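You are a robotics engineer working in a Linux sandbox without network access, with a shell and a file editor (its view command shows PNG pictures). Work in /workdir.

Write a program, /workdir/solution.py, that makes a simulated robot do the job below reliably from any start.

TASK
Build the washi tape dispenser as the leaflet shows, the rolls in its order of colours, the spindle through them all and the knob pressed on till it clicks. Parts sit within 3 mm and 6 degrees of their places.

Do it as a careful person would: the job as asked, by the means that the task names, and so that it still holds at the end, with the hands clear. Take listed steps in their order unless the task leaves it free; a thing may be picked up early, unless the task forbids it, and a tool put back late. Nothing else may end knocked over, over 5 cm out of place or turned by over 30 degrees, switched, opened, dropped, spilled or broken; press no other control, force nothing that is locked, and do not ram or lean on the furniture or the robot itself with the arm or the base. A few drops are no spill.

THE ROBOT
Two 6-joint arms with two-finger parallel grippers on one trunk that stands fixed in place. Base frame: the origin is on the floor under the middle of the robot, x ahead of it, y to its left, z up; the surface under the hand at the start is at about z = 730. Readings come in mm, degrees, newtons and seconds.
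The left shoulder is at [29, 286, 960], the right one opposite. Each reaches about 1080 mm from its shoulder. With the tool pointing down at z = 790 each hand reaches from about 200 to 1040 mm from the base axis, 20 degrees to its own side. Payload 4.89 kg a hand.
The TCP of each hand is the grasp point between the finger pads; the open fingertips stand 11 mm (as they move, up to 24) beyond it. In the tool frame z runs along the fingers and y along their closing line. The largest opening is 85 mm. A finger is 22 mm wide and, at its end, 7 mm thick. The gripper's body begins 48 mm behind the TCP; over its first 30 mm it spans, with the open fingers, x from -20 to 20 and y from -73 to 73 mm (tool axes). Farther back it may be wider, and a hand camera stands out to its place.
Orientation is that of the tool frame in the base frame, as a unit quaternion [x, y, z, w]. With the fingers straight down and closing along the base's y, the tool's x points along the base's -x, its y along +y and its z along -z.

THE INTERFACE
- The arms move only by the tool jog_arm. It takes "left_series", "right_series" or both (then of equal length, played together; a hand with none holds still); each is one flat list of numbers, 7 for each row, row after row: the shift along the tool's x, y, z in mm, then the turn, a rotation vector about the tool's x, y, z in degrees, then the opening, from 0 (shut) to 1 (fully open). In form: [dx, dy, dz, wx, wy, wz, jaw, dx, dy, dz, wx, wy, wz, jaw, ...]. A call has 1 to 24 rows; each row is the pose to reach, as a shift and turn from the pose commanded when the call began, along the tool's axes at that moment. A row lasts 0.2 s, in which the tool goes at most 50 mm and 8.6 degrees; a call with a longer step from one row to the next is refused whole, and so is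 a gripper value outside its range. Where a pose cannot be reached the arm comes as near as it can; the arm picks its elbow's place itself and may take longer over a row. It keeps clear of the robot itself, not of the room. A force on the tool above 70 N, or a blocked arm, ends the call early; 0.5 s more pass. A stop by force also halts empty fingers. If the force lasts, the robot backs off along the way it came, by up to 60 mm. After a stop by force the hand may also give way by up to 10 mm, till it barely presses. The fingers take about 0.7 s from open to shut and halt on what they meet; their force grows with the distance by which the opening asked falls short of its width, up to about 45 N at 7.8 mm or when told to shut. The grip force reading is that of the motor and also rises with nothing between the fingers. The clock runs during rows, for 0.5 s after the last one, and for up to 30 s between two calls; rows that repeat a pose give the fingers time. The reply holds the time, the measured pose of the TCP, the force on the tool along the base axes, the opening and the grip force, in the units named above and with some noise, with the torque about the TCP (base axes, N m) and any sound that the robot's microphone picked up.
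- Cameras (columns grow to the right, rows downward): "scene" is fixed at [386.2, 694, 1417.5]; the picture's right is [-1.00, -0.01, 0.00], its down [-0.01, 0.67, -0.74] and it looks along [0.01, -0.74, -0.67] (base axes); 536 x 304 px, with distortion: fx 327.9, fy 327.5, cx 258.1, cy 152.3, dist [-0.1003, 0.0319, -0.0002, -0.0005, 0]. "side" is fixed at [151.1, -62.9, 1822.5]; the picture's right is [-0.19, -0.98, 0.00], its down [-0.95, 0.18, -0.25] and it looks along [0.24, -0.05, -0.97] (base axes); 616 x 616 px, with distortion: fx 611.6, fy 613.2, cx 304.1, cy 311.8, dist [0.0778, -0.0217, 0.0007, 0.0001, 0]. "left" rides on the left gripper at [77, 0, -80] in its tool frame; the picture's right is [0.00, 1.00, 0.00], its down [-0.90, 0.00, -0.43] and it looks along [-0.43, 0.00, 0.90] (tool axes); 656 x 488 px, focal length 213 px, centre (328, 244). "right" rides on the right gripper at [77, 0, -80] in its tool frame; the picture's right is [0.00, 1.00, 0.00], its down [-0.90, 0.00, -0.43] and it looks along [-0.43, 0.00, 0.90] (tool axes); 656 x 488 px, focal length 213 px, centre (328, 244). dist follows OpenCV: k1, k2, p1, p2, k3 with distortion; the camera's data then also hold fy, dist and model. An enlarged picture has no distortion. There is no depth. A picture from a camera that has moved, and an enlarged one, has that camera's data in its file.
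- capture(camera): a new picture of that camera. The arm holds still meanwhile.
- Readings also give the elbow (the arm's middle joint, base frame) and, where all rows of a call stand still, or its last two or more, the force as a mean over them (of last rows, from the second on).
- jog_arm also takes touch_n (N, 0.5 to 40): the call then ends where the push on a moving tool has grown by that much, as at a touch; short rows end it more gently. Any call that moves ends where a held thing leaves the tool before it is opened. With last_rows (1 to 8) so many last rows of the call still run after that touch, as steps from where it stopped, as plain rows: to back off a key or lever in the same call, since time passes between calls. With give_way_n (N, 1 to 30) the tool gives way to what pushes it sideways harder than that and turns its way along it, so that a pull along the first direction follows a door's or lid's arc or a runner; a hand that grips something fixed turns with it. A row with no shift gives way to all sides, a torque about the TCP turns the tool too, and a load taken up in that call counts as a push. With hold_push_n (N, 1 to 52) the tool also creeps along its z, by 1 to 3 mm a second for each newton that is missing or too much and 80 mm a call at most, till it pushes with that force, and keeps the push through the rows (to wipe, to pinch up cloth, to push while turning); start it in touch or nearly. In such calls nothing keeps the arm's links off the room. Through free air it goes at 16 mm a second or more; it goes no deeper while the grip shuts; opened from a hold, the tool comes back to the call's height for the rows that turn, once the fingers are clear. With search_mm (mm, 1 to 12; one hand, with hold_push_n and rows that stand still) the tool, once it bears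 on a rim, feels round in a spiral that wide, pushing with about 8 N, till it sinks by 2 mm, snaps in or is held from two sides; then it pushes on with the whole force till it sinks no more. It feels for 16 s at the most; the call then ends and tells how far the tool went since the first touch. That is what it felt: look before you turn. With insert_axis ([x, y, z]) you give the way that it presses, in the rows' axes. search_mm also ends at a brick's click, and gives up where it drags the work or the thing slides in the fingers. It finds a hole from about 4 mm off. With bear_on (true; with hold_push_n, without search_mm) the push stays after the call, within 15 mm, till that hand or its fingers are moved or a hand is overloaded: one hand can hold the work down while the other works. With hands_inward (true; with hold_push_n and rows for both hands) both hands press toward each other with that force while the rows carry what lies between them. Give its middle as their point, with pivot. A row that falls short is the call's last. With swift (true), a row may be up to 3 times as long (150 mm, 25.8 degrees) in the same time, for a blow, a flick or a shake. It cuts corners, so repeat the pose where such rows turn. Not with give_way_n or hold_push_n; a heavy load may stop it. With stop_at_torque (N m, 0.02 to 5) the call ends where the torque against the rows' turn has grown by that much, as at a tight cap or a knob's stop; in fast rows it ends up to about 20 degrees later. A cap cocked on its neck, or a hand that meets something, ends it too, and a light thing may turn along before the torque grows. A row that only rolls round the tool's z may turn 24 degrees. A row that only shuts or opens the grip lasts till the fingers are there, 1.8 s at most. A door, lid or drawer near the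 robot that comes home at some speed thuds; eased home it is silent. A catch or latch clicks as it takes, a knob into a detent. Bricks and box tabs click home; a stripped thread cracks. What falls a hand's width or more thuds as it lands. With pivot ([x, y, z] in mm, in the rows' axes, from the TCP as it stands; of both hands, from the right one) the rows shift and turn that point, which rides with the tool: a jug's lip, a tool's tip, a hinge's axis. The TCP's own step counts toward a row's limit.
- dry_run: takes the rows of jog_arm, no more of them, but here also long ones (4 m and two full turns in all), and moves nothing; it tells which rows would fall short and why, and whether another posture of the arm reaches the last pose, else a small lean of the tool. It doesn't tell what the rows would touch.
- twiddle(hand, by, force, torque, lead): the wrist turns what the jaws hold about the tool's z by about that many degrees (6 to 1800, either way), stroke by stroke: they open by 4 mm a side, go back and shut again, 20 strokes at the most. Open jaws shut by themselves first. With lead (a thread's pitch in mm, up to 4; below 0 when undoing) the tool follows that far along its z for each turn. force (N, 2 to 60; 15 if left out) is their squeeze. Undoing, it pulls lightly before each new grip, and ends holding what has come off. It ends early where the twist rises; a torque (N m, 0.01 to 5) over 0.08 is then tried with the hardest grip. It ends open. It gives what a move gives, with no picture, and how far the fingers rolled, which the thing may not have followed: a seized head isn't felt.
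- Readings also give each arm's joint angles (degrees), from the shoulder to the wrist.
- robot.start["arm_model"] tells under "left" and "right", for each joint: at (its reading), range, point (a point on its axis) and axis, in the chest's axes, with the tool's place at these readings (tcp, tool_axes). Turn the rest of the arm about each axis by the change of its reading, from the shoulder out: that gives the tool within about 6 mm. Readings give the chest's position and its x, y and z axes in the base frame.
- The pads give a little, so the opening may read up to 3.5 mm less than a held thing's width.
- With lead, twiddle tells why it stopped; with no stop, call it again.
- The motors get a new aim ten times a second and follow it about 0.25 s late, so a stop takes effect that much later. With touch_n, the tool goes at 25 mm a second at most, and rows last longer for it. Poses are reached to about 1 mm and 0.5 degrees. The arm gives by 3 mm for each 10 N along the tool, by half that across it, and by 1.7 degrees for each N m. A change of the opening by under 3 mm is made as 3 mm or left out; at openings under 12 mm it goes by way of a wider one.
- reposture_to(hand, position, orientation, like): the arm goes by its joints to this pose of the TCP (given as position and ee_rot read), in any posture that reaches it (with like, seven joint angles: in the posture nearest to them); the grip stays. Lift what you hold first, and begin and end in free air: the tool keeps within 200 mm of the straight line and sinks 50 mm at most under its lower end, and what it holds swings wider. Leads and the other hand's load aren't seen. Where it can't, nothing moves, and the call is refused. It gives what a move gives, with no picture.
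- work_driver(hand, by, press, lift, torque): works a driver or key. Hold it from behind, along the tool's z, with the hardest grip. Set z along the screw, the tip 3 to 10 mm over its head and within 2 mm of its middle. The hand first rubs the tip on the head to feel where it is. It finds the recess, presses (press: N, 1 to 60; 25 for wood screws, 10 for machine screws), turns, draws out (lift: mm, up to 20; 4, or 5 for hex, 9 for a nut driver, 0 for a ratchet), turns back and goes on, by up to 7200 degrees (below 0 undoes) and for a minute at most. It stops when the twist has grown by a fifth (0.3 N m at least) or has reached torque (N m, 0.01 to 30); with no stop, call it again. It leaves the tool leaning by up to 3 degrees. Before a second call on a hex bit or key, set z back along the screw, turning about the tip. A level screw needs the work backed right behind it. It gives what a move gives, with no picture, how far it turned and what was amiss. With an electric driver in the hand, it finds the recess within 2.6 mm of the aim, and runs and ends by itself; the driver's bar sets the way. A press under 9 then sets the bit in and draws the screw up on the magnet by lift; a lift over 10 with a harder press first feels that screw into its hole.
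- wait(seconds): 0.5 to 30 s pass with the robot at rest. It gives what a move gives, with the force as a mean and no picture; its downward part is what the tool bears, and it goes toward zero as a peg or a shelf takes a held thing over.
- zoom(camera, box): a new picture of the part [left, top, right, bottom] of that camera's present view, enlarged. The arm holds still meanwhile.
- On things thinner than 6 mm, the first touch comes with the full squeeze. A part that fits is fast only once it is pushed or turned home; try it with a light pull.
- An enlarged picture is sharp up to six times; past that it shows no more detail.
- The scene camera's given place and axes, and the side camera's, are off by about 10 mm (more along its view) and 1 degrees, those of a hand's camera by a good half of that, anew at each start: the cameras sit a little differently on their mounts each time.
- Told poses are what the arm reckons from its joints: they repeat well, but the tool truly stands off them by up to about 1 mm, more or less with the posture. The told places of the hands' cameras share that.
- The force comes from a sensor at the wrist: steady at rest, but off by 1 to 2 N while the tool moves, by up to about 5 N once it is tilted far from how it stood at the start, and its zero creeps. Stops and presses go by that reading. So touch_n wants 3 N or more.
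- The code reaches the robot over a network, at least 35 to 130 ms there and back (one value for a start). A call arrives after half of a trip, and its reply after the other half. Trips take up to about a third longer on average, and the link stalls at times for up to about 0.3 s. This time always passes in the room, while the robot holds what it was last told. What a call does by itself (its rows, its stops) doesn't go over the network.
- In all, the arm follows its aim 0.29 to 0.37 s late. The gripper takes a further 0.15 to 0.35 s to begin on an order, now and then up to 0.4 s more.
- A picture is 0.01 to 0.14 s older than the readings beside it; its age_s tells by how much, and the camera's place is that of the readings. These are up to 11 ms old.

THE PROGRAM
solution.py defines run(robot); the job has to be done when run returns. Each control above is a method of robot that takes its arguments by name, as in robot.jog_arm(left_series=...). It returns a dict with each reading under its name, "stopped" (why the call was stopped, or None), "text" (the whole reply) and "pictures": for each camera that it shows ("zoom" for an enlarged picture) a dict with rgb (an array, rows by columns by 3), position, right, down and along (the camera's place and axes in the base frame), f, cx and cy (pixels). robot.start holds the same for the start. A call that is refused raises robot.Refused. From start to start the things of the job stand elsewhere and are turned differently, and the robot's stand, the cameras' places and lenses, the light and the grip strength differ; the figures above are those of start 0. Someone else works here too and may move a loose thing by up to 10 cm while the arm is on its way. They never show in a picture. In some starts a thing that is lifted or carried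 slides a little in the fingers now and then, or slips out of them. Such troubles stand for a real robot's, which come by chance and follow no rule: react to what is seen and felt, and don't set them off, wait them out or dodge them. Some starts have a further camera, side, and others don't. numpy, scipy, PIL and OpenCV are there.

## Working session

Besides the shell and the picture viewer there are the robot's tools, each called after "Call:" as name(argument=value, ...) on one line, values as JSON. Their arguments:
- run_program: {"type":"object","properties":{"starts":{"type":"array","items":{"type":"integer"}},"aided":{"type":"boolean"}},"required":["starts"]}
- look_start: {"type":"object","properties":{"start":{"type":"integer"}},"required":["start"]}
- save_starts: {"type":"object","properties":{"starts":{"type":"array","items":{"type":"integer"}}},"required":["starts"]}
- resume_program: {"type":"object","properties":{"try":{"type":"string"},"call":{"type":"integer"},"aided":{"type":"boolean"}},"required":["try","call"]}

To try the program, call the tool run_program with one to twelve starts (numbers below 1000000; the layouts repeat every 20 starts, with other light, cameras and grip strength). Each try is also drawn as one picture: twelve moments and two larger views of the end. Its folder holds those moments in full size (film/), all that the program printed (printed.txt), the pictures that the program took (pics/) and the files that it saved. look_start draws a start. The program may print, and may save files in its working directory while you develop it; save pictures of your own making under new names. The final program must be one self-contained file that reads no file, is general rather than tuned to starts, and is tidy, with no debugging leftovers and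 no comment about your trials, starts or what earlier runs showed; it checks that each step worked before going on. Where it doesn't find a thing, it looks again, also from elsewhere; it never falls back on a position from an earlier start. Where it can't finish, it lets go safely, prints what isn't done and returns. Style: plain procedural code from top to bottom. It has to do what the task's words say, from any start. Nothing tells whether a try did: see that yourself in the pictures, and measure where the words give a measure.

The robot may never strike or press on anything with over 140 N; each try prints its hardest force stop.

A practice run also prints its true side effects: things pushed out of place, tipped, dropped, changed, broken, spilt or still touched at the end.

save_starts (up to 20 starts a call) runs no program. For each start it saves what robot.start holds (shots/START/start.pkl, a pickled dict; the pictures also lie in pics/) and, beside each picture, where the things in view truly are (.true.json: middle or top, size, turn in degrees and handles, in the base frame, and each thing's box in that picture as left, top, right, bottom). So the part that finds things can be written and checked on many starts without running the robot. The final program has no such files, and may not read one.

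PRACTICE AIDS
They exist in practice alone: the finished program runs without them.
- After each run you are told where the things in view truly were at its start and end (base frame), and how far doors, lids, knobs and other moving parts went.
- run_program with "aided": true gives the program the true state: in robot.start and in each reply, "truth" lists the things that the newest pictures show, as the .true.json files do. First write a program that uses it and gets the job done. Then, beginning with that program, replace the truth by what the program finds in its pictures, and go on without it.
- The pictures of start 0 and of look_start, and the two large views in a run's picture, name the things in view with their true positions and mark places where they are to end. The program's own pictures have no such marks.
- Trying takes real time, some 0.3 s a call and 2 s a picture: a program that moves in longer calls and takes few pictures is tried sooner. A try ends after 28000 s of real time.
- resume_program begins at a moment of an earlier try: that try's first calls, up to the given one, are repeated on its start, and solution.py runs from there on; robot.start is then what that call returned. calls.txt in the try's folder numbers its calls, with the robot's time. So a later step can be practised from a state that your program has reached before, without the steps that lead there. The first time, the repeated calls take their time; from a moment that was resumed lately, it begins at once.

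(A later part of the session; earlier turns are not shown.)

View /workdir/runs/032_start84/film.png

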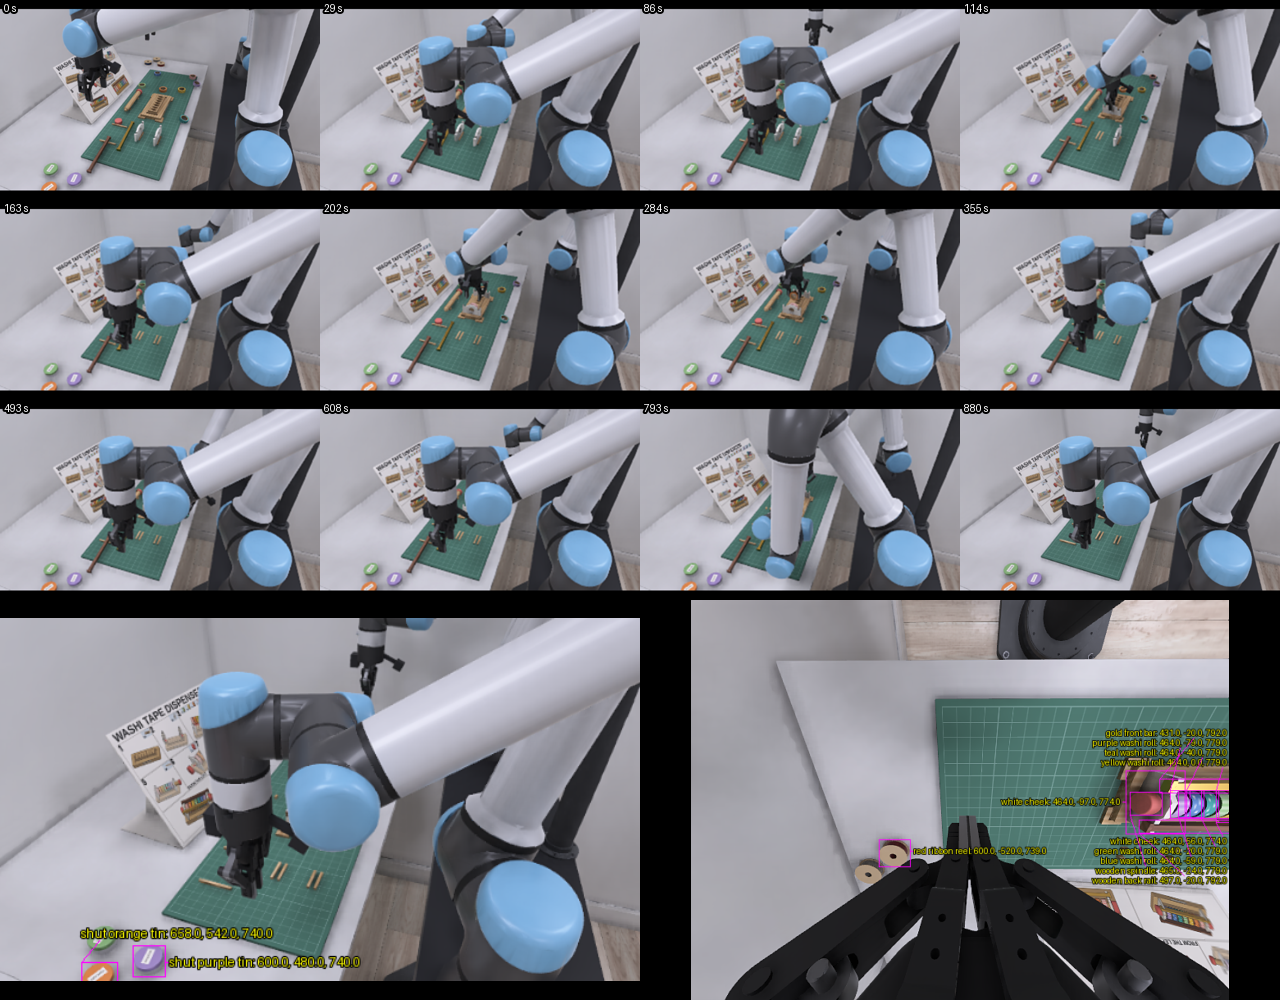

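```bash
cd /workdir; sed -n 330,720p solution.py
```

```text
    """For each set of points, the least distance to the leaflet, the wall, the board's fittings and the parts."""
    local = carry(inverse(where['board']), points)
    x, y, z = local[..., 0], local[..., 1], local[..., 2]
    leaflet = np.maximum.reduce([195 + 0.36 * z - x, np.abs(y) - 275, z - 265])
    room = np.minimum.reduce([leaflet, y - WALL_Y, gap(FIXTURES, local)])
    for name, pose in where.items():
        if name != 'board' and name not in ignore:
            near = length(points - pose[:3, 3]) < shape_of(name)['radius'] + MAP_BORDER
            room[near] = np.minimum(room[near], gap(shape_of(name)['prisms'], carry(inverse(pose), points[near])))
    return room.min(-1)


# ---------------------------------------------------------------- moving


def rows_for(hand, poses):
    """A hand's rows for a path. Past half a turn the rotation vector grows on instead of flipping."""
    rows, turned = [], np.zeros(3)
    for pose in poses:
        step = untwist(inverse(aim[hand]) @ pose)
        turned = min(step[3:], step[3:] * (1 - 360 / max(length(step[3:]), 1)),
                     key=lambda vector: length(vector - turned))
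        rows += [*step[:3], *turned, opening[hand] / 85]
    return {hand + '_series': [float(value) for value in rows]}


def play(paths, **options):
    """One call of the arms, with a list of poses for each hand that moves. Tells whether they got to the end."""
    series = {key: rows for hand in paths for key, rows in rows_for(hand, paths[hand]).items()}
    reading.update(robot.jog_arm(**series, **options))
    heard.update(sound for sound in ('snap', 'click') if sound in reading['text'])
    arrived = not reading['stopped'] and 'out of reach' not in reading['text']
    for hand, poses in paths.items():
        if arrived:
            aim[hand] = poses[-1]
        elif "row's line" in reading['text']:
            way, gone = (poses[-1] - aim[hand])[:3, 3], (tool(hand) - aim[hand])[:3, 3]
            aim[hand] = placed(poses[0], aim[hand][:3, 3] + way * (gone @ way) / (way @ way + 1e-9))
        else:
            aim[hand] = tool(hand)
    for hand in SIDE.keys() - paths.keys():
        if not arrived:
            aim[hand] = placed(aim[hand], tool(hand)[:3, 3])
    for hand, (name, grip) in list(load.items()):
        if reading[hand + '_width'] < opening[hand] + 1.2:
            del load[hand]
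            where[name] = fallen(name, tool(hand) @ grip)
            raise Trouble('the %s slipped out of the fingers' % name)
    return arrived


def jog(hand, poses, **options):
    """Follows a path of any length. The rows are relative, so the aim is kept true by the readings."""
    for first in range(0, len(poses), 20):
        start = aim[hand]
        if not play({hand: poses[first:first + 20]}, **options):
            return False
        far = length((aim[hand] - start)[:3, 3]) > 100
        error = untwist(inverse(aim[hand]) @ tool(hand))
        aim[hand] = aim[hand] @ twist(error * np.repeat([0.9 if far else 0.5, 0.25], 3))
    return True


def between(start, goal, count):
    """Poses from start to goal: the tool's axis swings the short way while the tool spins about it."""
    tilt = untwist(swing(start[:3, 2], goal[:3, 2]))
    spin = untwist(inverse(twist(tilt) @ start) @ goal)[5]
    return [placed(twist(tilt * t) @ start @ turn('z', spin * t), start[:3, 3] * (1 - t) + goal[:3, 3] * t)
            for t in np.arange(1, count + 1) / count]


def line(start, goal, stride=40.0):
    step = untwist(inverse(start) @ goal)
    return between(start, goal, int(max(length(step[:3]) / stride, length(step[3:]) / 7)) + 1)


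def move(hand, goal, stride=40.0):
    """Moves straight through free air."""
    if not jog(hand, line(aim[hand], goal, stride)):
        raise Trouble('the %s arm was stopped' % hand)


def feel(hand, goal, touch=4.0, stride=4.0):
    """Moves straight until something is touched. Gives the way that was left."""
    if jog(hand, line(aim[hand], goal, stride), touch_n=touch):
        return 0.0
    return length(goal[:3, 3] - tool(hand)[:3, 3])


def set_jaws(hand, width):
    opening[hand] = width
    play({hand: [aim[hand]]})
    return reading[hand + '_width']


def wrist_offset(hand, pose):
    """The level vector from the arm's first axis to its wrist."""
    return carry(pose, [0, 0, -242])[:2] - [60, 420 * SIDE[hand]]


def arm_plane(hand, pose):
    """The turn of the upright plane in which the arm bends, and how far out in it the wrist is."""
    offset = wrist_offset(hand, pose)
    radius = max(length(offset), 135)
    return (turn('z', heading(offset) + SIDE[hand] * np.degrees(np.arcsin(134 / radius))),
            np.sqrt(radius ** 2 - 134 ** 2))


def wrist_turn(hand, pose):
    """The angle of the arm's last joint."""
    return heading(np.cross(arm_plane(hand, pose)[0][:3, 1], pose[:3, 2]) @ pose[:3, :3])


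def wall_room(hand, pose):
    """How far the end of the forearm stays from the wall."""
    plane, out = arm_plane(hand, pose)
    end = carry(plane, [out - 100 * abs(pose[2, 2]), 0, 0]) + [60, 420 * SIDE[hand], MAT_Z]
    return carry(inverse(where['board']), end)[1] - WALL_Y - 65


def lane_room(hand, pose):
    """How much farther a hand may go toward the side where the other one waits."""
    y = carry(inverse(where['board']) @ pose, [[0, 0, 0], [0, 0, -242]])[:, 1]
    return (SIDE[hand] * (y - PARK_Y[OTHER[hand]])).min() - 210


def awkwardness(hand, pose):
    """A cost that grows near the wall, the shoulders, the other hand, and the limits of reach and of the last joint."""
    radius, turned = length(wrist_offset(hand, pose)), abs(wrist_turn(hand, pose))
    excess = [320 - radius, 2 * (280 - radius), radius - 870, 2 * (radius - 910), turned - 120, 5 * (turned - 160),
              2 * (400 - length(wrist_offset(OTHER[hand], pose))), 25 - wall_room(hand, pose),
              -10 * lane_room(hand, pose)]
    return np.maximum(excess, 0).sum()


def effort(hand, pose):
    return awkwardness(hand, pose) + 0.08 * abs(wrist_turn(hand, pose) - wrist_turn(hand, aim[hand]))


def reachable(hand, poses):
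    if max(tilt_of(pose) for pose in poses) > max(MOST_TILT, tilt_of(aim[hand]) + 1):
        return False
    for room in [wall_room] if OTHER[hand] in load else [wall_room, lane_room]:
        if min(room(hand, pose) for pose in poses) < min(0, room(hand, aim[hand]) - 1):
            return False
    picks = np.unique(np.linspace(0, len(poses) - 1, 24).round().astype(int))
    return 'fall short' not in robot.dry_run(**rows_for(hand, [poses[i] for i in picks]))['text']


def swept_points(hand, poses):
    points = hand_points(max(opening[hand], reading[hand + '_width']))
    if hand in load:
        name, grip = load[hand]
        points = np.vstack([points, carry(grip, shape_of(name)['edges'][::9, 0])])
    return np.array([carry(pose, points) for pose in poses])


def crossing(hand, start, goal):
    """A level path that keeps away from the arm's own axis and turns the last joint evenly."""
    least = min(330, length(wrist_offset(hand, start)), length(wrist_offset(hand, goal)))
    count = len(line(start, goal))
    while count < 100:
        poses = []
        turns = np.linspace(wrist_turn(hand, start), wrist_turn(hand, goal), count + 1)[1:]
        for pose, turned in zip(between(start, goal, count), turns):
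            offset = wrist_offset(hand, pose)
            pose = shift(*offset * max(0, least / length(offset) - 1)) @ pose
            poses.append(pose @ turn('z', wrist_turn(hand, pose) - turned))
        steps = np.array([untwist(inverse(a) @ b) for a, b in zip([start] + poses, poses)])
        if length(steps[:, :3]).max() < 45 and length(steps[:, 3:]).max() < 8.4:
            return poses
        count += 1 + count // 5
    raise Trouble('the %s arm found no smooth way' % hand)


def withdrawn(hand, pose, rise):
    """A pose higher up. Near the limit of its reach the hand also draws in."""
    offset = wrist_offset(hand, pose)
    return shift(*offset / length(offset) * -np.clip(length(offset) - 860, 0, rise / 2), rise) @ pose


def travel(hand, goal, then=()):
    """Goes up, across and down to a pose, as low as is safe. Where it can't, it stays and says so."""
    start = aim[hand]
    if tilt_of(goal) > MOST_TILT:
        return False
    for height in max(start[2, 3], goal[2, 3]) + np.array([0, 20, 40, 70, 110, 170, 260]):
        above_start, above_goal = withdrawn(hand, start, height - start[2, 3]), raised(goal, height - goal[2, 3])
        across = crossing(hand, above_start, above_goal)
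        points = swept_points(hand, across)
        if points[..., 2].min() > MAT_Z + 24 and clearance(points).min() > 10:
            path = line(start, above_start) * bool(height > start[2, 3] + 1) + across
            path += line(above_goal, goal, 25) * bool(height > goal[2, 3] + 1)
            if not reachable(hand, path + list(then)):
                return False
            if not jog(hand, path):
                raise Trouble('the %s arm was stopped on its way' % hand)
            return True
    return False


def go(hand, goal, then=()):
    if not travel(hand, goal, then):
        raise Trouble('the %s arm found no way' % hand)


def park(hand):
    x, y, _ = on_board(-110, PARK_Y[hand])
    rest = shift(max(x, 420), y, 930) @ down()
    if length(aim[hand][:3, 3] - rest[:3, 3]) > 5:
        go(hand, rest)


def make_room(hand):
    if OTHER[hand] not in load:
        park(OTHER[hand])


# ---------------------------------------------------------------- pictures

FRAME = np.array([656, 488])
MAT_COLOUR = np.array([82.0, 127.0, 113.0])
# Red, green and blue in full light; then windows: hue, its half width, least and most saturation, least value.
COLOURS = {
    'mat': [(0, 0, 0), (161, 11, 0.12, 0.48, 0.15)],
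    'white': [(0, 0, 0), (0, 190, -1, 0.14, 0.3)],
    'wood': [(0.80, 0.70, 0.53), (37, 13, 0.16, 0.52, 0.15)],
    'brown': [(0, 0, 0), (17, 12, 0.17, 0.6, 0.12)],
    'gold': [(0.95, 0.82, 0.40), (48, 13, 0.3, 1.1, 0.15), (70, 26, 0.1, 0.6, 0.85)],
    'red': [(0.90, 0.51, 0.49), (2, 13, 0.28, 0.8, 0.2)],
    'pink': [(0.92, 0.69, 0.67), (3, 18, 0.12, 0.42, 0.3)],
    'orange': [(0.90, 0.57, 0.33), (25, 10, 0.44, 1.1, 0.25)],
    'yellow': [(0.92, 0.79, 0.33), (48, 10, 0.46, 1.1, 0.25)],
    'green': [(0.60, 0.80, 0.56), (104, 28, 0.18, 0.8, 0.2)],
    'teal': [(0, 0, 0), (180, 11, 0.42, 1.1, 0.15)],
    'blue': [(0.41, 0.57, 0.80), (215, 18, 0.27, 1.1, 0.2)],
    'purple': [(0.71, 0.63, 0.87), (262, 26, 0.15, 0.8, 0.2)]}
LENS_CENTRE = np.array([77.0, 0.0, -80.0])
lens = {}         # hand -> its camera's pose in the tool frame, focal length and picture centre
shade = {}        # hand -> the colour of the mat in its camera


def camera_pose(picture):
    u, _, vt = np.linalg.svd(np.array([picture['right'], picture['down'], picture['along']]).T)
    pose = shift(*picture['position'])
    pose[:3, :3] = u @ vt
    return pose


def project(view, points):
    local = (points - view['pose'][:3, 3]) @ view['pose'][:3, :3]
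    return local[..., :2] / np.maximum(local[..., 2:], 1) * view['f'] + view['centre']


def balanced(view):
    """Adds the picture's colours as they would be in plain light, judged by the green of the mat.

    Once a camera's tint is known, only the brightness is judged anew.
    """
    image = cv2.GaussianBlur(view['rgb'].astype(np.float32), (0, 0), 0.7)
    pixels = image[::4, ::4].reshape(-1, 3) + 1
    tints = np.log(pixels[:, [0, 2]] / pixels[:, [1]])
    known = view['hand'] in shade
    colour = shade.get(view['hand'], MAT_COLOUR)
    for radius in [0.07] if known else [0.25, 0.15, 0.1, 0.07]:
        green = (length(tints - np.log(colour[[0, 2]] / colour[1])) < radius) & (pixels[:, 1] > 50)
        if green.mean() > 0.005:
            colour = colour * np.median(pixels[green, 1]) / colour[1] if known else np.median(pixels[green], 0)
    view['shade'], view['image'] = colour, image * (MAT_COLOUR / colour / 255).astype(np.float32)
    burnt = image > np.maximum(0.94 * np.percentile(pixels, 99.8, axis=0), 205)
    view['burnt'] = burnt & ~burnt.all(2, keepdims=True)
    view['glare'] = cv2.morphologyEx(np.float32(burnt[..., :2].all(2)), cv2.MORPH_TOPHAT,
                                     np.ones((int(view['f'] / 5),) * 2))
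    view['likeness'] = {}
    return view


def likeness(view, colour):
    """A picture that is 1 where a pixel has the colour and falls to 0 where it has not; overexposure is allowed for."""
    if colour not in view['likeness']:
        lit, *windows = COLOURS[colour]
        restored = np.maximum(view['image'], view['burnt'] * np.float32(lit))
        hue, saturation, value = cv2.split(cv2.cvtColor(restored, cv2.COLOR_RGB2HSV))
        margins = [np.minimum.reduce([(width - np.abs((hue - middle + 180) % 360 - 180)) / 6, (saturation - low) / 0.06,
                                      (high - saturation) / 0.08, (value - dark) / 0.1])
                   for middle, width, low, high, dark in windows]
        view['likeness'][colour] = np.clip(np.max(margins, 0) + 0.5, 0, 1)
    return view['likeness'][colour]


def sample(image, pixels):
    grid = pixels.reshape(len(pixels), -1, 2).astype(np.float32)
    return cv2.remap(image, grid, None, cv2.INTER_LINEAR).reshape(pixels.shape[:-1] + image.shape[2:])


def photo(hand, points=None):
    """A picture of a hand's camera, enlarged on the given points."""
    if points is None:
        picture = robot.capture(camera=hand)['pictures'][hand]
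        lens[hand] = dict(pose=inverse(tool(hand)) @ camera_pose(picture), f=picture['f'],
                          centre=np.array([picture['cx'], picture['cy']]))
    else:
        pixels = project(dict(lens[hand], pose=tool(hand) @ lens[hand]['pose'] @ mount[hand]), points)
        low, high = pixels.min(0).clip(0, FRAME), pixels.max(0).clip(0, FRAME)
        size = FRAME * np.clip(((high - low) / FRAME).max(), 0.18, 1)
        corner = ((low + high - size) / 2).clip(0, FRAME - size)
        window = [int(v) for v in np.r_[corner, corner + size].round()]
        picture = robot.zoom(camera=hand, box=window)['pictures']['zoom']
    told = camera_pose(picture)
    view = dict(rgb=picture['rgb'], told=told, pose=told @ mount[hand], f=picture['f'], hand=hand, tool=tool(hand),
                centre=np.array([picture['cx'], picture['cy']]) - 0.5, width=reading[hand + '_width'])
    return balanced(view)


def around(point, radius, height=0.0):
    return point + np.array(list(itertools.product((-radius, radius), (-radius, radius), (-height, height))))


def view_from_above(hand, point, height, yaws=(0, 45, -45, 90, -90)):
    """Brings a hand's camera as nearly over a point as the arm and the leaflet allow. Tells whether it could."""
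    outward = point - [60, 420 * SIDE[hand], point[2]]
    options = []
    for yaw, aside in itertools.product(yaws, np.arange(-5, 6) * 0.1 * height):
        eye = point + UP * height + aside * outward / length(outward)
        pose = shift(*eye) @ down(yaw) @ shift(0.15 * height) @ shift(*-LENS_CENTRE)
        x, _, z = carry(inverse(pose), point) - LENS_CENTRE
        if -0.5 < x / z < 0.2 and clearance(swept_points(hand, [pose]))[0] > 12:
            options.append((abs(aside) + 2 * effort(hand, pose), pose))
    return any(travel(hand, pose) for _, pose in sorted(options, key=lambda option: option[0])[:8])


# ---------------------------------------------------------------- fitting shapes to pictures

RAY_STEPS = np.r_[1:12:1.0, 12:40:2.0, 40:150:4.0]


def in_sight(view, points, blockers):
    """Which points lie in the picture with nothing between them and the camera."""
    pixels = project(view, points)
    seen = ((pixels > 4) & (pixels < np.array(view['rgb'].shape[1::-1]) - 5)).all(1)
    rays = view['pose'][:3, 3] - points
    steps = points[:, None] + rays[:, None] * np.minimum(RAY_STEPS / length(rays)[:, None], 0.9)[..., None]
    fingers = [(FINGER, view['tool'] @ pose, 85, 1.0) for pose in finger_poses(view['width'])]
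    solids = [(shape['prisms'], pose, shape['radius'], -0.1) for shape, pose in blockers]
    for prisms, pose, radius, margin in fingers + [(PALM['prisms'][:1], view['tool'], 110, 0)] + solids:
        near = (length(steps - pose[:3, 3]) < radius) & seen[:, None]
        seen[np.nonzero(near)[0][gap(prisms, carry(inverse(pose), steps[near])) < margin]] = False
    return seen


def thinned(mask, most):
    index = np.flatnonzero(mask)
    return index[np.random.default_rng(0).permutation(len(index))[:most]]


def facing(shape, normals, sight, least=0.0):
    """Which faces show their colour to the camera. The sides of the shiny bar only mirror what is around."""
    return ((normals * sight).sum(1) > least * length(sight)) & ((normals[:, 2] > 0.4) | (shape is not SHAPES['bar']))


def seen_edges(view, shape, pose, blockers):
    """The edge samples in sight, and which of them outline a patch of one colour."""
    point = carry(pose, shape['edges'][:, 0])
    first, second = (shape['edges'][:, i] @ pose[:3, :3].T for i in (2, 3))
    sight = view['pose'][:3, 3] - point
    facing_first, facing_second = facing(shape, first, sight), facing(shape, second, sight)
    outline = np.where(shape['seam'], facing_second, facing_first != facing_second)
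    crease = facing_first & facing_second & ((first * second).sum(1) < 0.85)
    index = thinned(outline | crease, 700)
    index = index[in_sight(view, (point + 0.4 * (first + second))[index], blockers + [(shape, pose)])]
    return index, outline[index]


def edge_lines(view, shape, pose, index):
    """For edge samples: the pixel, the outward normal in the picture and the pixels to a millimetre."""
    edges = shape['edges'][index]
    point = carry(pose, edges[:, 0])
    pixel = project(view, point)
    along = project(view, point + edges[:, 1] @ pose[:3, :3].T) - pixel
    normal = along[:, ::-1] * [1, -1] / (length(along)[:, None] + 1e-9)
    outward = np.where(shape['seam'][index, None], edges[:, 2], edges[:, 2] + edges[:, 3])
    normal *= np.sign(((project(view, point + outward @ pose[:3, :3].T) - pixel) * normal).sum(1))[:, None]
    return pixel, normal, view['f'] / carry(inverse(view['pose']), point)[:, 2].clip(20)


def profiles(image, pixel, normal, offsets):
    lines = pixel[:, None] + offsets[..., None] * normal[:, None]
    return sum(sample(image, lines + k * normal[:, None, ::-1] * [1, -1]) for k in (-1.5, 0, 1.5)) / 3


def edge_offsets(view, shape, pose, index, reach, by_colour):
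```

```bash
cd /workdir; awk '$2>235 && $2<375' runs/032_start84/calls.txt | awk '{printf "%s:%s:%s  ", $1,$2,$4} END{print ""}' | fold -w 200; ls runs/032_start84/pics | head -20; ls runs/032_start84/pics | wc -l; cat dev/dbg.py
```

```text
152:237.2:jog_arm  153:238.5:jog_arm  154:239.9:jog_arm  155:241.3:jog_arm  156:241.4:dry_run  157:244.5:jog_arm  158:244.6:dry_run  159:246.8:jog_arm  160:246.9:zoom  161:249.9:jog_arm  162:252.9:jog
_arm  163:254.5:jog_arm  164:256.2:jog_arm  165:257.9:jog_arm  166:258.1:zoom  167:261.2:jog_arm  168:264.2:jog_arm  169:265.8:jog_arm  170:267.4:jog_arm  171:269.2:jog_arm  172:269.4:zoom  173:272.7:
jog_arm  174:275.7:jog_arm  175:277.2:jog_arm  176:278.9:jog_arm  177:280.6:jog_arm  178:280.8:zoom  179:283.9:jog_arm  180:286.9:jog_arm  181:288.4:jog_arm  182:290.1:jog_arm  183:291.9:jog_arm  184:
292.0:zoom  185:295.3:jog_arm  186:298.3:jog_arm  187:299.8:jog_arm  188:301.5:jog_arm  189:303.3:jog_arm  190:303.4:zoom  191:306.6:jog_arm  192:309.6:jog_arm  193:311.1:jog_arm  194:312.7:jog_arm  1
95:314.5:jog_arm  196:314.6:zoom  197:317.6:jog_arm  198:320.6:jog_arm  199:322.2:jog_arm  200:323.8:jog_arm  201:325.6:jog_arm  202:325.7:dry_run  203:326.7:jog_arm  204:326.8:zoom  205:329.8:jog_arm
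  206:332.8:jog_arm  207:334.3:jog_arm  208:336.5:jog_arm  209:337.8:jog_arm  210:339.8:jog_arm  211:340.0:dry_run  212:341.6:jog_arm  213:341.7:zoom  214:342.4:dry_run  215:346.0:jog_arm  216:346.2:d
ry_run  217:349.0:jog_arm  218:349.2:zoom  219:350.2:dry_run  220:351.9:jog_arm  221:352.1:zoom  222:353.7:dry_run  223:355.2:jog_arm  224:355.4:zoom  225:356.7:dry_run  226:358.5:jog_arm  227:358.6:c
apture  228:359.6:dry_run  229:361.6:jog_arm  230:361.7:zoom  231:363.1:dry_run  232:364.8:jog_arm  233:365.0:zoom  234:366.8:dry_run  235:367.8:jog_arm  236:370.9:jog_arm  237:373.2:jog_arm  238:374.
8:jog_arm  239:374.9:dry_run  
000_left.json
000_left.png
000_right.json
000_right.png
000_scene.json
000_scene.png
000_side.json
000_side.png
006_left.json
006_left.png
007_right.json
007_right.png
013_right.json
013_right.png
016_right.json
016_right.png
020_right.json
020_right.png
023_right.json
023_right.png
200


# ==== development wrapper ====
import pickle as _pk, traceback as _tb, sys as _sys
_run = run
FAULTS, SEED = {}, 0
TRUTH, VIEWS, EVENTS = {}, [], []
class _Rec:
    def __init__(s, r):
        s.r = r; s.start = r.start; s.Refused = r.Refused; s.log = [('start', {}, s.pack(r.start))]
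        s.busy, s.drops, s.rng = False, [], np.random.default_rng(int(abs(sum(r.start['left_position'])) * 10) + SEED)
    def pack(s, rep):
        return {k: v for k, v in rep.items() if k != 'pictures'}
    def __getattr__(s, name):
        def call(**kw):
            keys = [k for k in kw if k.endswith('_series')]
            hand = keys[0][:-7] if name == 'jog_arm' and len(kw) == 1 else None
            if hand in load and len(kw[keys[0]]) >= 21 and not s.busy:
                part = load[hand][0]
                if s.drops.count(part) < 1 and s.rng.random() < FAULTS.get(kind(part), 0):
                    s.busy = True; s.drops.append(part); rows = kw[keys[0]]; jaw = rows[-1]
                    s.jog_arm(**{keys[0]: rows[:7 * s.rng.integers(1, len(rows) // 7 + 1)]})
                    s.jog_arm(**{keys[0]: [0.0] * 6 + [min(1, (reading[hand + '_width'] + 12) / 85)]})
                    rep = s.jog_arm(**{keys[0]: ([0.0] * 6 + [jaw]) * 4}); s.busy = False
                    print('DROP', part, rep[hand + '_position'], 'c%d' % (len(s.log) - 1))
                    return dict(rep, stopped='dropped')
            try: rep = getattr(s.r, name)(**kw)
            except s.r.Refused as e:
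                s.log.append((name, kw, {'refused': str(e)})); raise
            s.log.append((name, kw, s.pack(rep)))
            text = rep.get('text', '')
            if rep.get('time', 0) - s.start['time'] > 1900 or 'the hardest at' in text: raise SystemError('watchdog ' + text[-300:])
            if name == 'jog_arm':
                odd = [l for l in text.split('\n') if not l.startswith(('left_', 'right_', 'time', 'chest')) and 'as much as was asked' not in l and 'joints allow' not in l and 'so far' not in l]
                if odd: print('   >> call', len(s.log) - 1, [l[:150] for l in odd])
            if 'truth' in rep: TRUTH.update({t['name'] + (str(round(t['centre'][0] / 40)) + str(round(t['centre'][1] / 40)) if 'cheek' in t['name'] else ''): t for t in rep['truth']})
            return rep
        return call
def note(tag, name, pose, score):
    key = {'rail': 'wooden back rail', 'bar': 'gold front bar'}.get(name, name.split()[-1])
    T = [t for n, t in TRUTH.items() if (key + ' washi' in n if name in ROLLS else key in n and 'washi' not in n)]
    e = min((pose[:3, 3] - t['centre'] for t in T), key=length).round(1) if T else ''
    print(' ', tag, name, '%.2f' % score, pose[:3, 3].round(1), 'tilt %.0f' % angle_between(pose[:3, 2], UP), e, 't%.0f v%d c%d' % (reading['time'], len(VIEWS) - 1, len(robot.log) - 1))
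np.set_printoptions(suppress=True, linewidth=200)
_photo = photo
def photo(hand, points=None):
    v = _photo(hand, points)
    f = _sys._getframe(1)
    VIEWS.append(dict({k: x for k, x in v.items() if k not in ('image', 'glare', 'burnt', 'likeness', 'rgb')}, png=cv2.imencode('.png', v['rgb'])[1].tobytes(),
                      tag=f.f_code.co_name + '<' + f.f_back.f_code.co_name, call=len(robot.log) - 1,
                      state=_pk.dumps(dict(where=where, load=load, reading={k: x for k, x in reading.items() if k not in ('pictures', 'truth')}, aim=aim, opening=opening, mount=mount, lens=lens, shade=shade, handled=handled, heard=heard, unloaded=unloaded, done=done, failed=failed))))
    return v
class _Tee:
    def __init__(s): s.f = open('trace.txt', 'w')
    def write(s, t): s.f.write(t)
    def flush(s): s.f.flush()
def run(r):
    rec = _Rec(r); out = _sys.stdout; _sys.stdout = _Tee()
    try: _run(rec)
    except Exception: print(_tb.format_exc()[-1500:])
    _sys.stdout.flush(); _sys.stdout = out
    print(''.join(l for l in open('trace.txt') if not l.startswith((' ', 'cal')))[-900:])
    _pk.dump(VIEWS, open('views.pkl', 'wb'))
    _pk.dump(rec.log, open('log.pkl', 'wb'))
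```

```bash
cd /workdir; sed -n 1085,1440p solution.py
```

```text
    """Brings the camera of the first hand that can get there over a point."""
    for hand in hands:
        make_room(hand)
        if view_from_above(hand, point, height, yaws):
            return hand
    raise Trouble('neither hand can look there')


def focus(name):
    """The middle and the radius of what there is to see of a part: of a spindle that is in, only the head."""
    if name == 'spindle' and near_seat(name, where[name]):
        return carry(where[name], [0, 0, -90]), 25
    return where[name][:3, 3], shape_of(name)['radius']


def close_look(hand, name):
    point, radius = focus(name)
    return photo(hand, around(point, radius + 30, 10))


def survey():
    """Notes where the loose parts lie, from three pictures along the board."""
    views = {y: photo(look_down([hand, OTHER[hand]], on_board(-40, y), 310, [0]))
             for hand, y in (('left', 270), ('left', 0), ('right', -270))}
    for name in sorted(ORDER, key=lambda name: -shape_of(name)['radius']):
        pose, score = max((seek(view, name, on_board(20, y)[:2], (220, 230)) for y, view in views.items()),
                          key=lambda item: item[1])
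        if score > 0.15:
            where[name] = pose


def inspect(name):
    """A close picture of where a part is thought to be. A bar in its notches is seen aslant, to show if it is down."""
    point, _ = focus(name)
    if kind(name) == 'rail' and near_seat(name, where[name]):
        hand = look_down(hands_for(name, point), point + [110 if point[0] < 480 else -110, 0, 0], 180, [90, -90])
    else:
        hand = look_down(hands_for(name, point), point, 200)
    return close_look(hand, name)


def facing_like(pose, before):
    """A knob's outline is the same either way round. It is taken to face up or, on its rim, as it did before."""
    return pose if pose[:3, 2] @ (before[:3, 2] + 2 * UP) > 0 else pose @ turn('x', 180)


def confirm(name, least):
    """Measures a part where it is thought to be, or near there. Gives the picture, or None if it is not there."""
    for _ in range(3):
        view, (point, radius) = inspect(name), focus(name)
        found = [refine([view], name, where[name])]
        if not near_seat(name, where[name]) and (name in handled or found[0][1] < 0.7):
            nearby, _ = seek(view, name, point[:2], [max(40, radius)] * 2)
            found += [] if nearby is None else [refine([view], name, nearby)]
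        pose, score = max(((pose, score * plausibility(name, pose)) for pose, score in found), key=lambda item: item[1])
        where[name] = facing_like(pose, where[name]) if name == 'knob' else pose
        if score < 0.2 or length(focus(name)[0] - point) < 25:
            break
    if near_seat(name, where[name]):
        least = 0.2 if kind(name) == 'roll' else 0.3
    if score > least:
        return view
    del where[name]


def locate(name):
    """Finds a part, wherever it has got to, and gives a close picture of it."""
    stations = [on_board(x, y) for x in (-60, 70) for y in (0, 260, -260)] + [on_board(0, 450), on_board(0, -430)]
    if name in where:
        last = np.r_[where[name][:2, 3], MAT_Z]
        stations = [last] + sorted(stations, key=lambda point: length(point - last))
        if view := confirm(name, 0.4):
            return view
    for point in stations:
        view = photo(look_down(hands_for(name, point), point, 290))
        pose, score = seek(view, name, point[:2], (220, 230))
        if score > 0.12:
            where[name] = pose
            if view := confirm(name, 0.35):
                return view
    raise Trouble('the %s is nowhere to be seen' % name)


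# ---------------------------------------------------------------- taking and holding

SPINS = [turn('z', angle) for angle in range(0, 360, 15)]
SYMMETRIES = {'roll': SPINS + [spin @ turn('x', 180) for spin in SPINS], 'knob': SPINS, 'spindle': SPINS,
              'cheek': [np.eye(4), turn('z', 180)],
              'rail': [turn(axis, angle) for axis, angle in zip('xxyz', (0, 180, 180, 180))]}
RIM_GRIP = turn('x', -90) @ down(-90) @ shift(-2, 0, -13.5)
TOP_GRIP = shift(z=28.5) @ down()


def bar_grip(along, lean=0):
    return shift(y=along) @ down(90, lean) @ shift(z=-21.5)


# The tool's pose in the part's frame, a cost, the part's width between the fingers, and the opening to come with.
GRIPS = {
    'roll': [(down(0, lean) @ shift(z=-16.5), 20 + abs(lean) + 60 * (lean > 30), 43, 57)
             for lean in either_way(0, 15, 28) + [45]]
            + [(RIM_GRIP, 0, 43, 57)],
    'knob': [(down(0, lean) @ shift(3, 0, -19.5), cost, 34, 48) for lean, cost in ((-30, 0), (-39, 150))],
    'spindle': [(shift(z=-56) @ turn('x', 90) @ down(-90, 30) @ shift(z=-16), 0, 24, 38)],
    'cheek': [(TOP_GRIP, 0, 8, 22)] + [(shift(z=z) @ turn('x', 90) @ down(yaw) @ shift(z=-17), cost, width, wide)
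                                       for z, cost, width, wide in ((-36, 30, 56, 68), (19, 60, 55, 59.5))
                                       for yaw in (90, -90)],
    'rail': [(bar_grip(along, lean), abs(along) + abs(lean), 10, 25)
             for along in either_way(0, 15, 30, 48, 68) for lean in either_way(0, 15)]
            + [(bar_grip(along) @ shift(z=-1.5), 40 + abs(along), 10, 15) for along in either_way(0, 30)]
            + [(turn('y', 90) @ bar_grip(along), 5 + abs(abs(along) - 22), 12, 25)
               for along in either_way(5, 22, 40, 68)]
            + [(turn('y', roll) @ bar_grip(along), 60 + abs(along), 12, 26)
               for roll in either_way(18, 36, 54, 72) for along in either_way(0, 35, 65)]}

# A part's turn when the right hand offers it, the ways to take it, its width, and the opening to come with.
PASSES = {
    'roll': (turn('x', 60), [RIM_GRIP], 42, 60),
    'cheek': (turn('x', -30), [TOP_GRIP, turn('z', 180) @ TOP_GRIP], 8, 24),
    'rail': (turn('x', -30) @ turn('z', 90),
             [turn('z', yaw) @ bar_grip(along) for yaw in (0, 180) for along in either_way(10, 28, 45)], 10, 26)}

# How a part may have slid in the fingers: along the tool's x and z, and about its y.
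SLIDES = ([(0, z, angle) for z in (0, 5, 10, 15) for angle in either_way(0, 15, 35)]
          + [(6, 0, 0), (-6, 0, 0), (0, -5, 0)])


def aligned(name, pose, like):
    """Of the poses that put a part in the same place, the one that is turned most like another pose."""
    if kind(name) in ('cheek', 'rail'):
        return min((pose @ same for same in SYMMETRIES[kind(name)]),
                   key=lambda p: length(untwist(inverse(like) @ p)[3:]))
    flipped = kind(name) == 'roll' and pose[:3, 2] @ like[:3, 2] < 0
    return placed(swing(like[:3, 2], pose[:3, 2] * (-1 if flipped else 1)) @ like, pose[:3, 3])


def squeeze_for(name):
    """The opening to ask for: the rolls are held lightly, all else firmly."""
    return 37.5 if kind(name) == 'roll' else 0


def grasps(name, hand):
    """The best ways for a hand to take a part where it lies: cost, tool pose, the part's width and the opening."""
    pose, options = where[name], []
    if kind(name) not in ('cheek', 'rail'):
        pose = aligned(name, pose, turn('z', heading(pose[:3, 2]) + 90) @ turn('x', 90))
    for same, (grip, cost, width, wide) in itertools.product(SYMMETRIES[kind(name)], GRIPS[kind(name)]):
        grasp = pose @ same @ grip
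        tilt, slant = tilt_of(grasp), abs(90 - angle_between(grasp[:3, 1], UP))
        may_jam = kind(name) == 'rail' and pose[2, 3] > MAT_Z + 35
        if tilt > (64 if name == 'knob' else 55) or slant > (10 if may_jam else 40):
            continue
        points = carry(grasp, np.vstack([hand_points(width), hand_points(wide)]))
        sunk = max(0, (floor_height(points) + 1.2 - points[:, 2]).max() / np.cos(np.radians(tilt)))
        grasp = grasp @ shift(z=-sunk)
        room = clearance(np.array([carry(grasp @ shift(z=z), hand_points(wide)) for z in (0, -20, -45)]), [name]).min()
        if sunk < 9 and room > -4:
            cost += 0.2 * tilt + 0.5 * slant + 5 * sunk + 12 * max(0, 6 - room) + effort(hand, grasp)
            cost += 400 * (sunk > 7 or room < -1)
            for other in failed.get(name, []):
                apart = np.r_[np.cross(grasp[:3, 1], other[:3, 1]) / 0.42, (grasp - other)[:3, 3] / 40]
                cost += 60 * np.exp(-apart @ apart)
            options.append((cost, grasp, width, wide))
    return sorted(options, key=lambda option: option[0])[:12]


def approach(name, hands):
    """Brings a hand, open, to just above a part."""
    handicap = 1000 if name in ('spindle', 'knob') else 60
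    options = [(cost + handicap * (hand != usual_hand(name)), hand, *rest)
               for hand in hands for cost, *rest in grasps(name, hand)]
    for _, hand, grasp, width, wide in sorted(options, key=lambda option: option[0]):
        make_room(hand)
        opening[hand] = wide
        if travel(hand, grasp @ shift(z=-45), then=[grasp]):
            return hand, grasp, width, wide
    raise Trouble('no hand can get at the %s' % name)


def hover(name, view):
    """Brings a hand over a part that a picture has just shown, and measures it again from both sides."""
    hand, *_ = approach(name, SIDE)
    second = close_look(hand, name)
    where[name], _ = refine([second, view], name, where[name])
    if match([second], name, where[name]) < (0.3 if name == 'bar' else 0.4):
        mistaken.append((name, where[name]))
        raise Trouble('the %s is no longer where it was' % name)
    return hand


def take(hand, name):
    """Picks up a part, and makes sure by the opening that the fingers have it."""
    hand, grasp, width, wide = approach(name, [hand])
    handled[name] = reading['time']
    blocked = feel(hand, grasp, touch=5, stride=4) > 3
    if blocked or abs(set_jaws(hand, squeeze_for(name)) - width) > 4:
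        failed.setdefault(name, []).append(grasp)
        set_jaws(hand, wide)
        move(hand, grasp @ shift(z=-45), 15)
        raise Trouble('the fingers did not get hold of the %s' % name)
    load[hand] = name, shift(*(inverse(tool(hand)) @ grasp)[:3, 3] * [1, 0, 1]) @ inverse(grasp) @ where.pop(name)
    move(hand, raised(aim[hand], 30), 10)


def check_load(hand, also=np.zeros((0, 3))):
    """Measures how a part sits in the fingers. Gives the picture, which takes in some more points."""
    name, grip = load[hand]
    shape, blockers = shape_of(name), others(name)
    view = photo(hand, np.vstack([carry(tool(hand) @ grip, 1.4 * shape['edges'][::5, 0]), also]))

    def fitted(guess, reaches, weight, droop=6):
        pose = fit([view], shape, guess, [4, 1, 4, 1, droop, 1], reaches, blockers, tool(hand))
        return weight * agreement(view, shape, pose, blockers), pose

    found = [fitted(tool(hand) @ grip, reaches, 1) for reaches in (NARROW, WIDE)]
    if name == 'spindle':  # seen along its length, only a large droop shows reliably
        found.append(fitted(tool(hand) @ grip, NARROW, 1.4, droop=0))
    for x, z, angle in SLIDES:
        found.append(fitted(tool(hand) @ shift(x, 0, 18 + z) @ turn('y', angle) @ shift(z=-18) @ grip, WIDE, 0.93))
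    found.append(fitted(max(found, key=lambda item: item[0])[1], WIDE[1:], 0.95))
    best = max(found, key=lambda item: item[0])
    if best[0] < 0.3:
        raise Trouble('the %s cannot be made out in the fingers' % name)
    load[hand] = name, inverse(tool(hand)) @ best[1]
    return view


def tool_for(hand, pose, attitude):
    """The tool pose, turned about like attitude, that brings the held part to a pose."""
    name, grip = load[hand]
    return aligned(name, pose, attitude @ grip) @ inverse(grip)


def release(hand, slack):
    """Opens the fingers a little, least where they may be in a cheek's notches, and notes where the part stays."""
    name, grip = load.pop(hand)
    where[name], width = tool(hand) @ grip, reading[hand + '_width']
    set_jaws(hand, width + (4.5 if width > 50 else slack))


def hand_solids(pose, width):
    """The shapes and poses of a hand's palm and fingers."""
    return [(PALM, pose)] + [(dict(prisms=FINGER, radius=85), pose @ finger) for finger in finger_poses(width)]


def meetings(giver):
    """Where and how the held part can change hands, best first: the part's pose and the taker's grip."""
    taker, (name, _) = OTHER[giver], load[giver]
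    offer, grips, _, wide = PASSES[kind(name)]
    attitude, options = turn('x', -60 * SIDE[giver]) @ down(), []
    offer = turn('z', 180 * (giver == 'left')) @ offer
    solids = hand_solids(tool_for(giver, offer, attitude), reading[giver + '_width'])
    grips = [grip for grip in grips if kind(name) == 'roll' or min(
        gap(shape['prisms'], carry(inverse(pose) @ offer @ grip, hand_points(wide))).min()
        for shape, pose in solids) > 5]
    for x, y, z in itertools.product((0, -60, 60, 120), (135, 170, 100), (85, 115, 145)):
        meeting = shift(*on_board(x, y * SIDE[giver], z)) @ offer
        giving = tool_for(giver, meeting, attitude)
        points = swept_points(giver, [giving])
        if clearance(points)[0] > 12 and points[..., 2].min() > MAT_Z + 25:
            cost = awkwardness(giver, giving) + 0.1 * abs(x) + 0.2 * abs(y - 135) + z
            options += [(cost + effort(taker, meeting @ grip) + abs(grip[1, 3]), meeting, grip) for grip in grips]
    for _, meeting, grip in sorted(options, key=lambda option: option[0]):
        if clearance(carry(meeting @ grip, hand_points(wide + 4))[None])[0] > 12:
            yield meeting, grip


def hand_over(giver):
    """Passes a part that is held the wrong way to the other hand, which takes it at right angles to the first."""
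    taker, (name, _) = OTHER[giver], load[giver]
    attitude, (*_, width, wide) = turn('x', -60 * SIDE[giver]) @ down(), PASSES[kind(name)]
    make_room(giver)
    for meeting, grip in itertools.islice(meetings(giver), 8):
        if travel(giver, tool_for(giver, meeting, attitude)):
            break
    else:
        raise Trouble('the hands have no place to meet')
    check_load(giver)
    move(giver, tool_for(giver, meeting, attitude))
    opening[taker] = wide
    go(taker, meeting @ grip @ shift(z=-50), then=[meeting @ grip])
    held, shape = tool(giver) @ load[giver][1], shape_of(name)
    view = photo(taker, carry(held, 1.7 * shape['edges'][::5, 0]))
    blockers = others(name) + hand_solids(tool(giver), reading[giver + '_width'])[1:]
    seen = fit([view], shape, held, [2, 2, 2, 3, 2, 2], WIDE[1:], blockers, np.eye(4))
    taking = aligned(name, seen, meeting) @ grip
    blocked = feel(taker, taking, touch=6, stride=5) > 3
    if blocked or abs(set_jaws(taker, squeeze_for(name)) - width) > 2.5:
        set_jaws(taker, wide)
        move(taker, taking @ shift(z=-60), 15)
        raise Trouble('the other hand did not get hold of the %s' % name)
    release(giver, 14)
    del where[name]
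    load[taker] = name, inverse(tool(taker)) @ seen
    move(giver, aim[giver] @ shift(z=-55), 20)
    park(giver)
    return taker


def set_down(hand):
    """Puts the held part down on a free spot of the mat, where it can be taken again."""
    name, grip = load[hand]
    make_room(hand)
    rests = RESTS[kind(name)] + [(turn('y', 90), 8, None)] * (kind(name) == 'rail')
    options = [(tool_for(hand, rest, down(yaw)), height) for rest, height, _ in rests for yaw in range(0, 360, 90)]
    attitude, height = min(options, key=lambda option: tilt_of(option[0]) + option[1])
    outline, options = carry(grip, shape_of(name)['edges'][::15, 0]), []
    for x, y, yaw in itertools.product(range(-100, 141, 40), range(-340, 341, 40), range(0, 360, 45)):
        spot = on_board(x, y, height)
        put, opposite = (shift(*spot) @ turn('z', yaw + half) @ placed(attitude, np.zeros(3)) @ shift(*-grip[:3, 3])
                         for half in (0, 180))
        again = opposite if name == 'knob' and height > 10 else shift(*spot + 20 * UP) @ down()
        cost = 3 * effort(hand, put) + 2 * awkwardness(usual_hand(name), again) + 0.2 * length(spot - aim[hand][:3, 3])
        if (floor_height(carry(put, outline)) == MAT_Z).all() and lane_room(hand, put) > 0:
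            options.append((cost + 0.5 * max(0, x - 40), put, again))
    options.sort(key=lambda option: option[0])
    free = (put for margin in (20, 6) for _, put, again in options
            if clearance(carry(put, outline)[None])[0] > margin and clearance(swept_points(hand, [put]))[0] > margin
            and clearance(carry(again, hand_points(57))[None])[0] > margin - 10)
    for put in itertools.islice(free, 30):
        if travel(hand, raised(put, 35), then=[put]):
            return lay_down(hand, raised(put, -6))
    raise Trouble('there is no free spot for the %s' % name)


def lay_down(hand, lowest):
    """Lowers the held part until it rests on something, and leaves it there."""
    feel(hand, lowest, stride=3)
    release(hand, 10)
    move(hand, aim[hand] @ shift(z=-45), 10)


# ---------------------------------------------------------------- building


def is_seated(name, view):
    """Whether a part lies in its place, as far as a picture can tell. A bar is judged by both its ends.

    Nothing can lie below its seat, so what seems to is taken to be nearer along the line of sight.
    """
    pose = aligned(name, where[name], seat(name))
    marks = [[0, y, 0] for y in ((-80, 80) if kind(name) == 'rail' else (0,))]
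    offsets, sight = carry(pose, marks) - carry(seat(name), marks), view['pose'][:3, 3] - pose[:3, 3]
    offsets -= np.minimum(offsets[:, 2:], 0) * sight / sight[2]
    turned = 0 if kind(name) == 'rail' else length(untwist(inverse(seat(name)) @ pose)[3:])
    return near_seat(name, pose) and length(offsets * [1, 1, 0.7]).max() < 3.5 and turned < 7


def measure_base(view, with_cheeks):
    """Corrects the place of the base, which has some play on the board. The bars have to go by the cheeks on it."""
    shape = SHAPES['frame' if with_cheeks else 'base']
    blockers = [thing for thing in others('base') if not (with_cheeks and thing[0] is SHAPES['cheek'])]
    level = shift(*where['base'][:2, 3], MAT_Z) @ turn('z', heading(where['base'][:3, 0]))
    fits = [fit([view], shape, level, [1.5, 1.5, 1, 0.15, 0.15, 0.7], reaches, blockers)
            for reaches in (NARROW, WIDE[2:])]
    where['base'] = max(fits, key=lambda pose: agreement(view, shape, pose, blockers))
```

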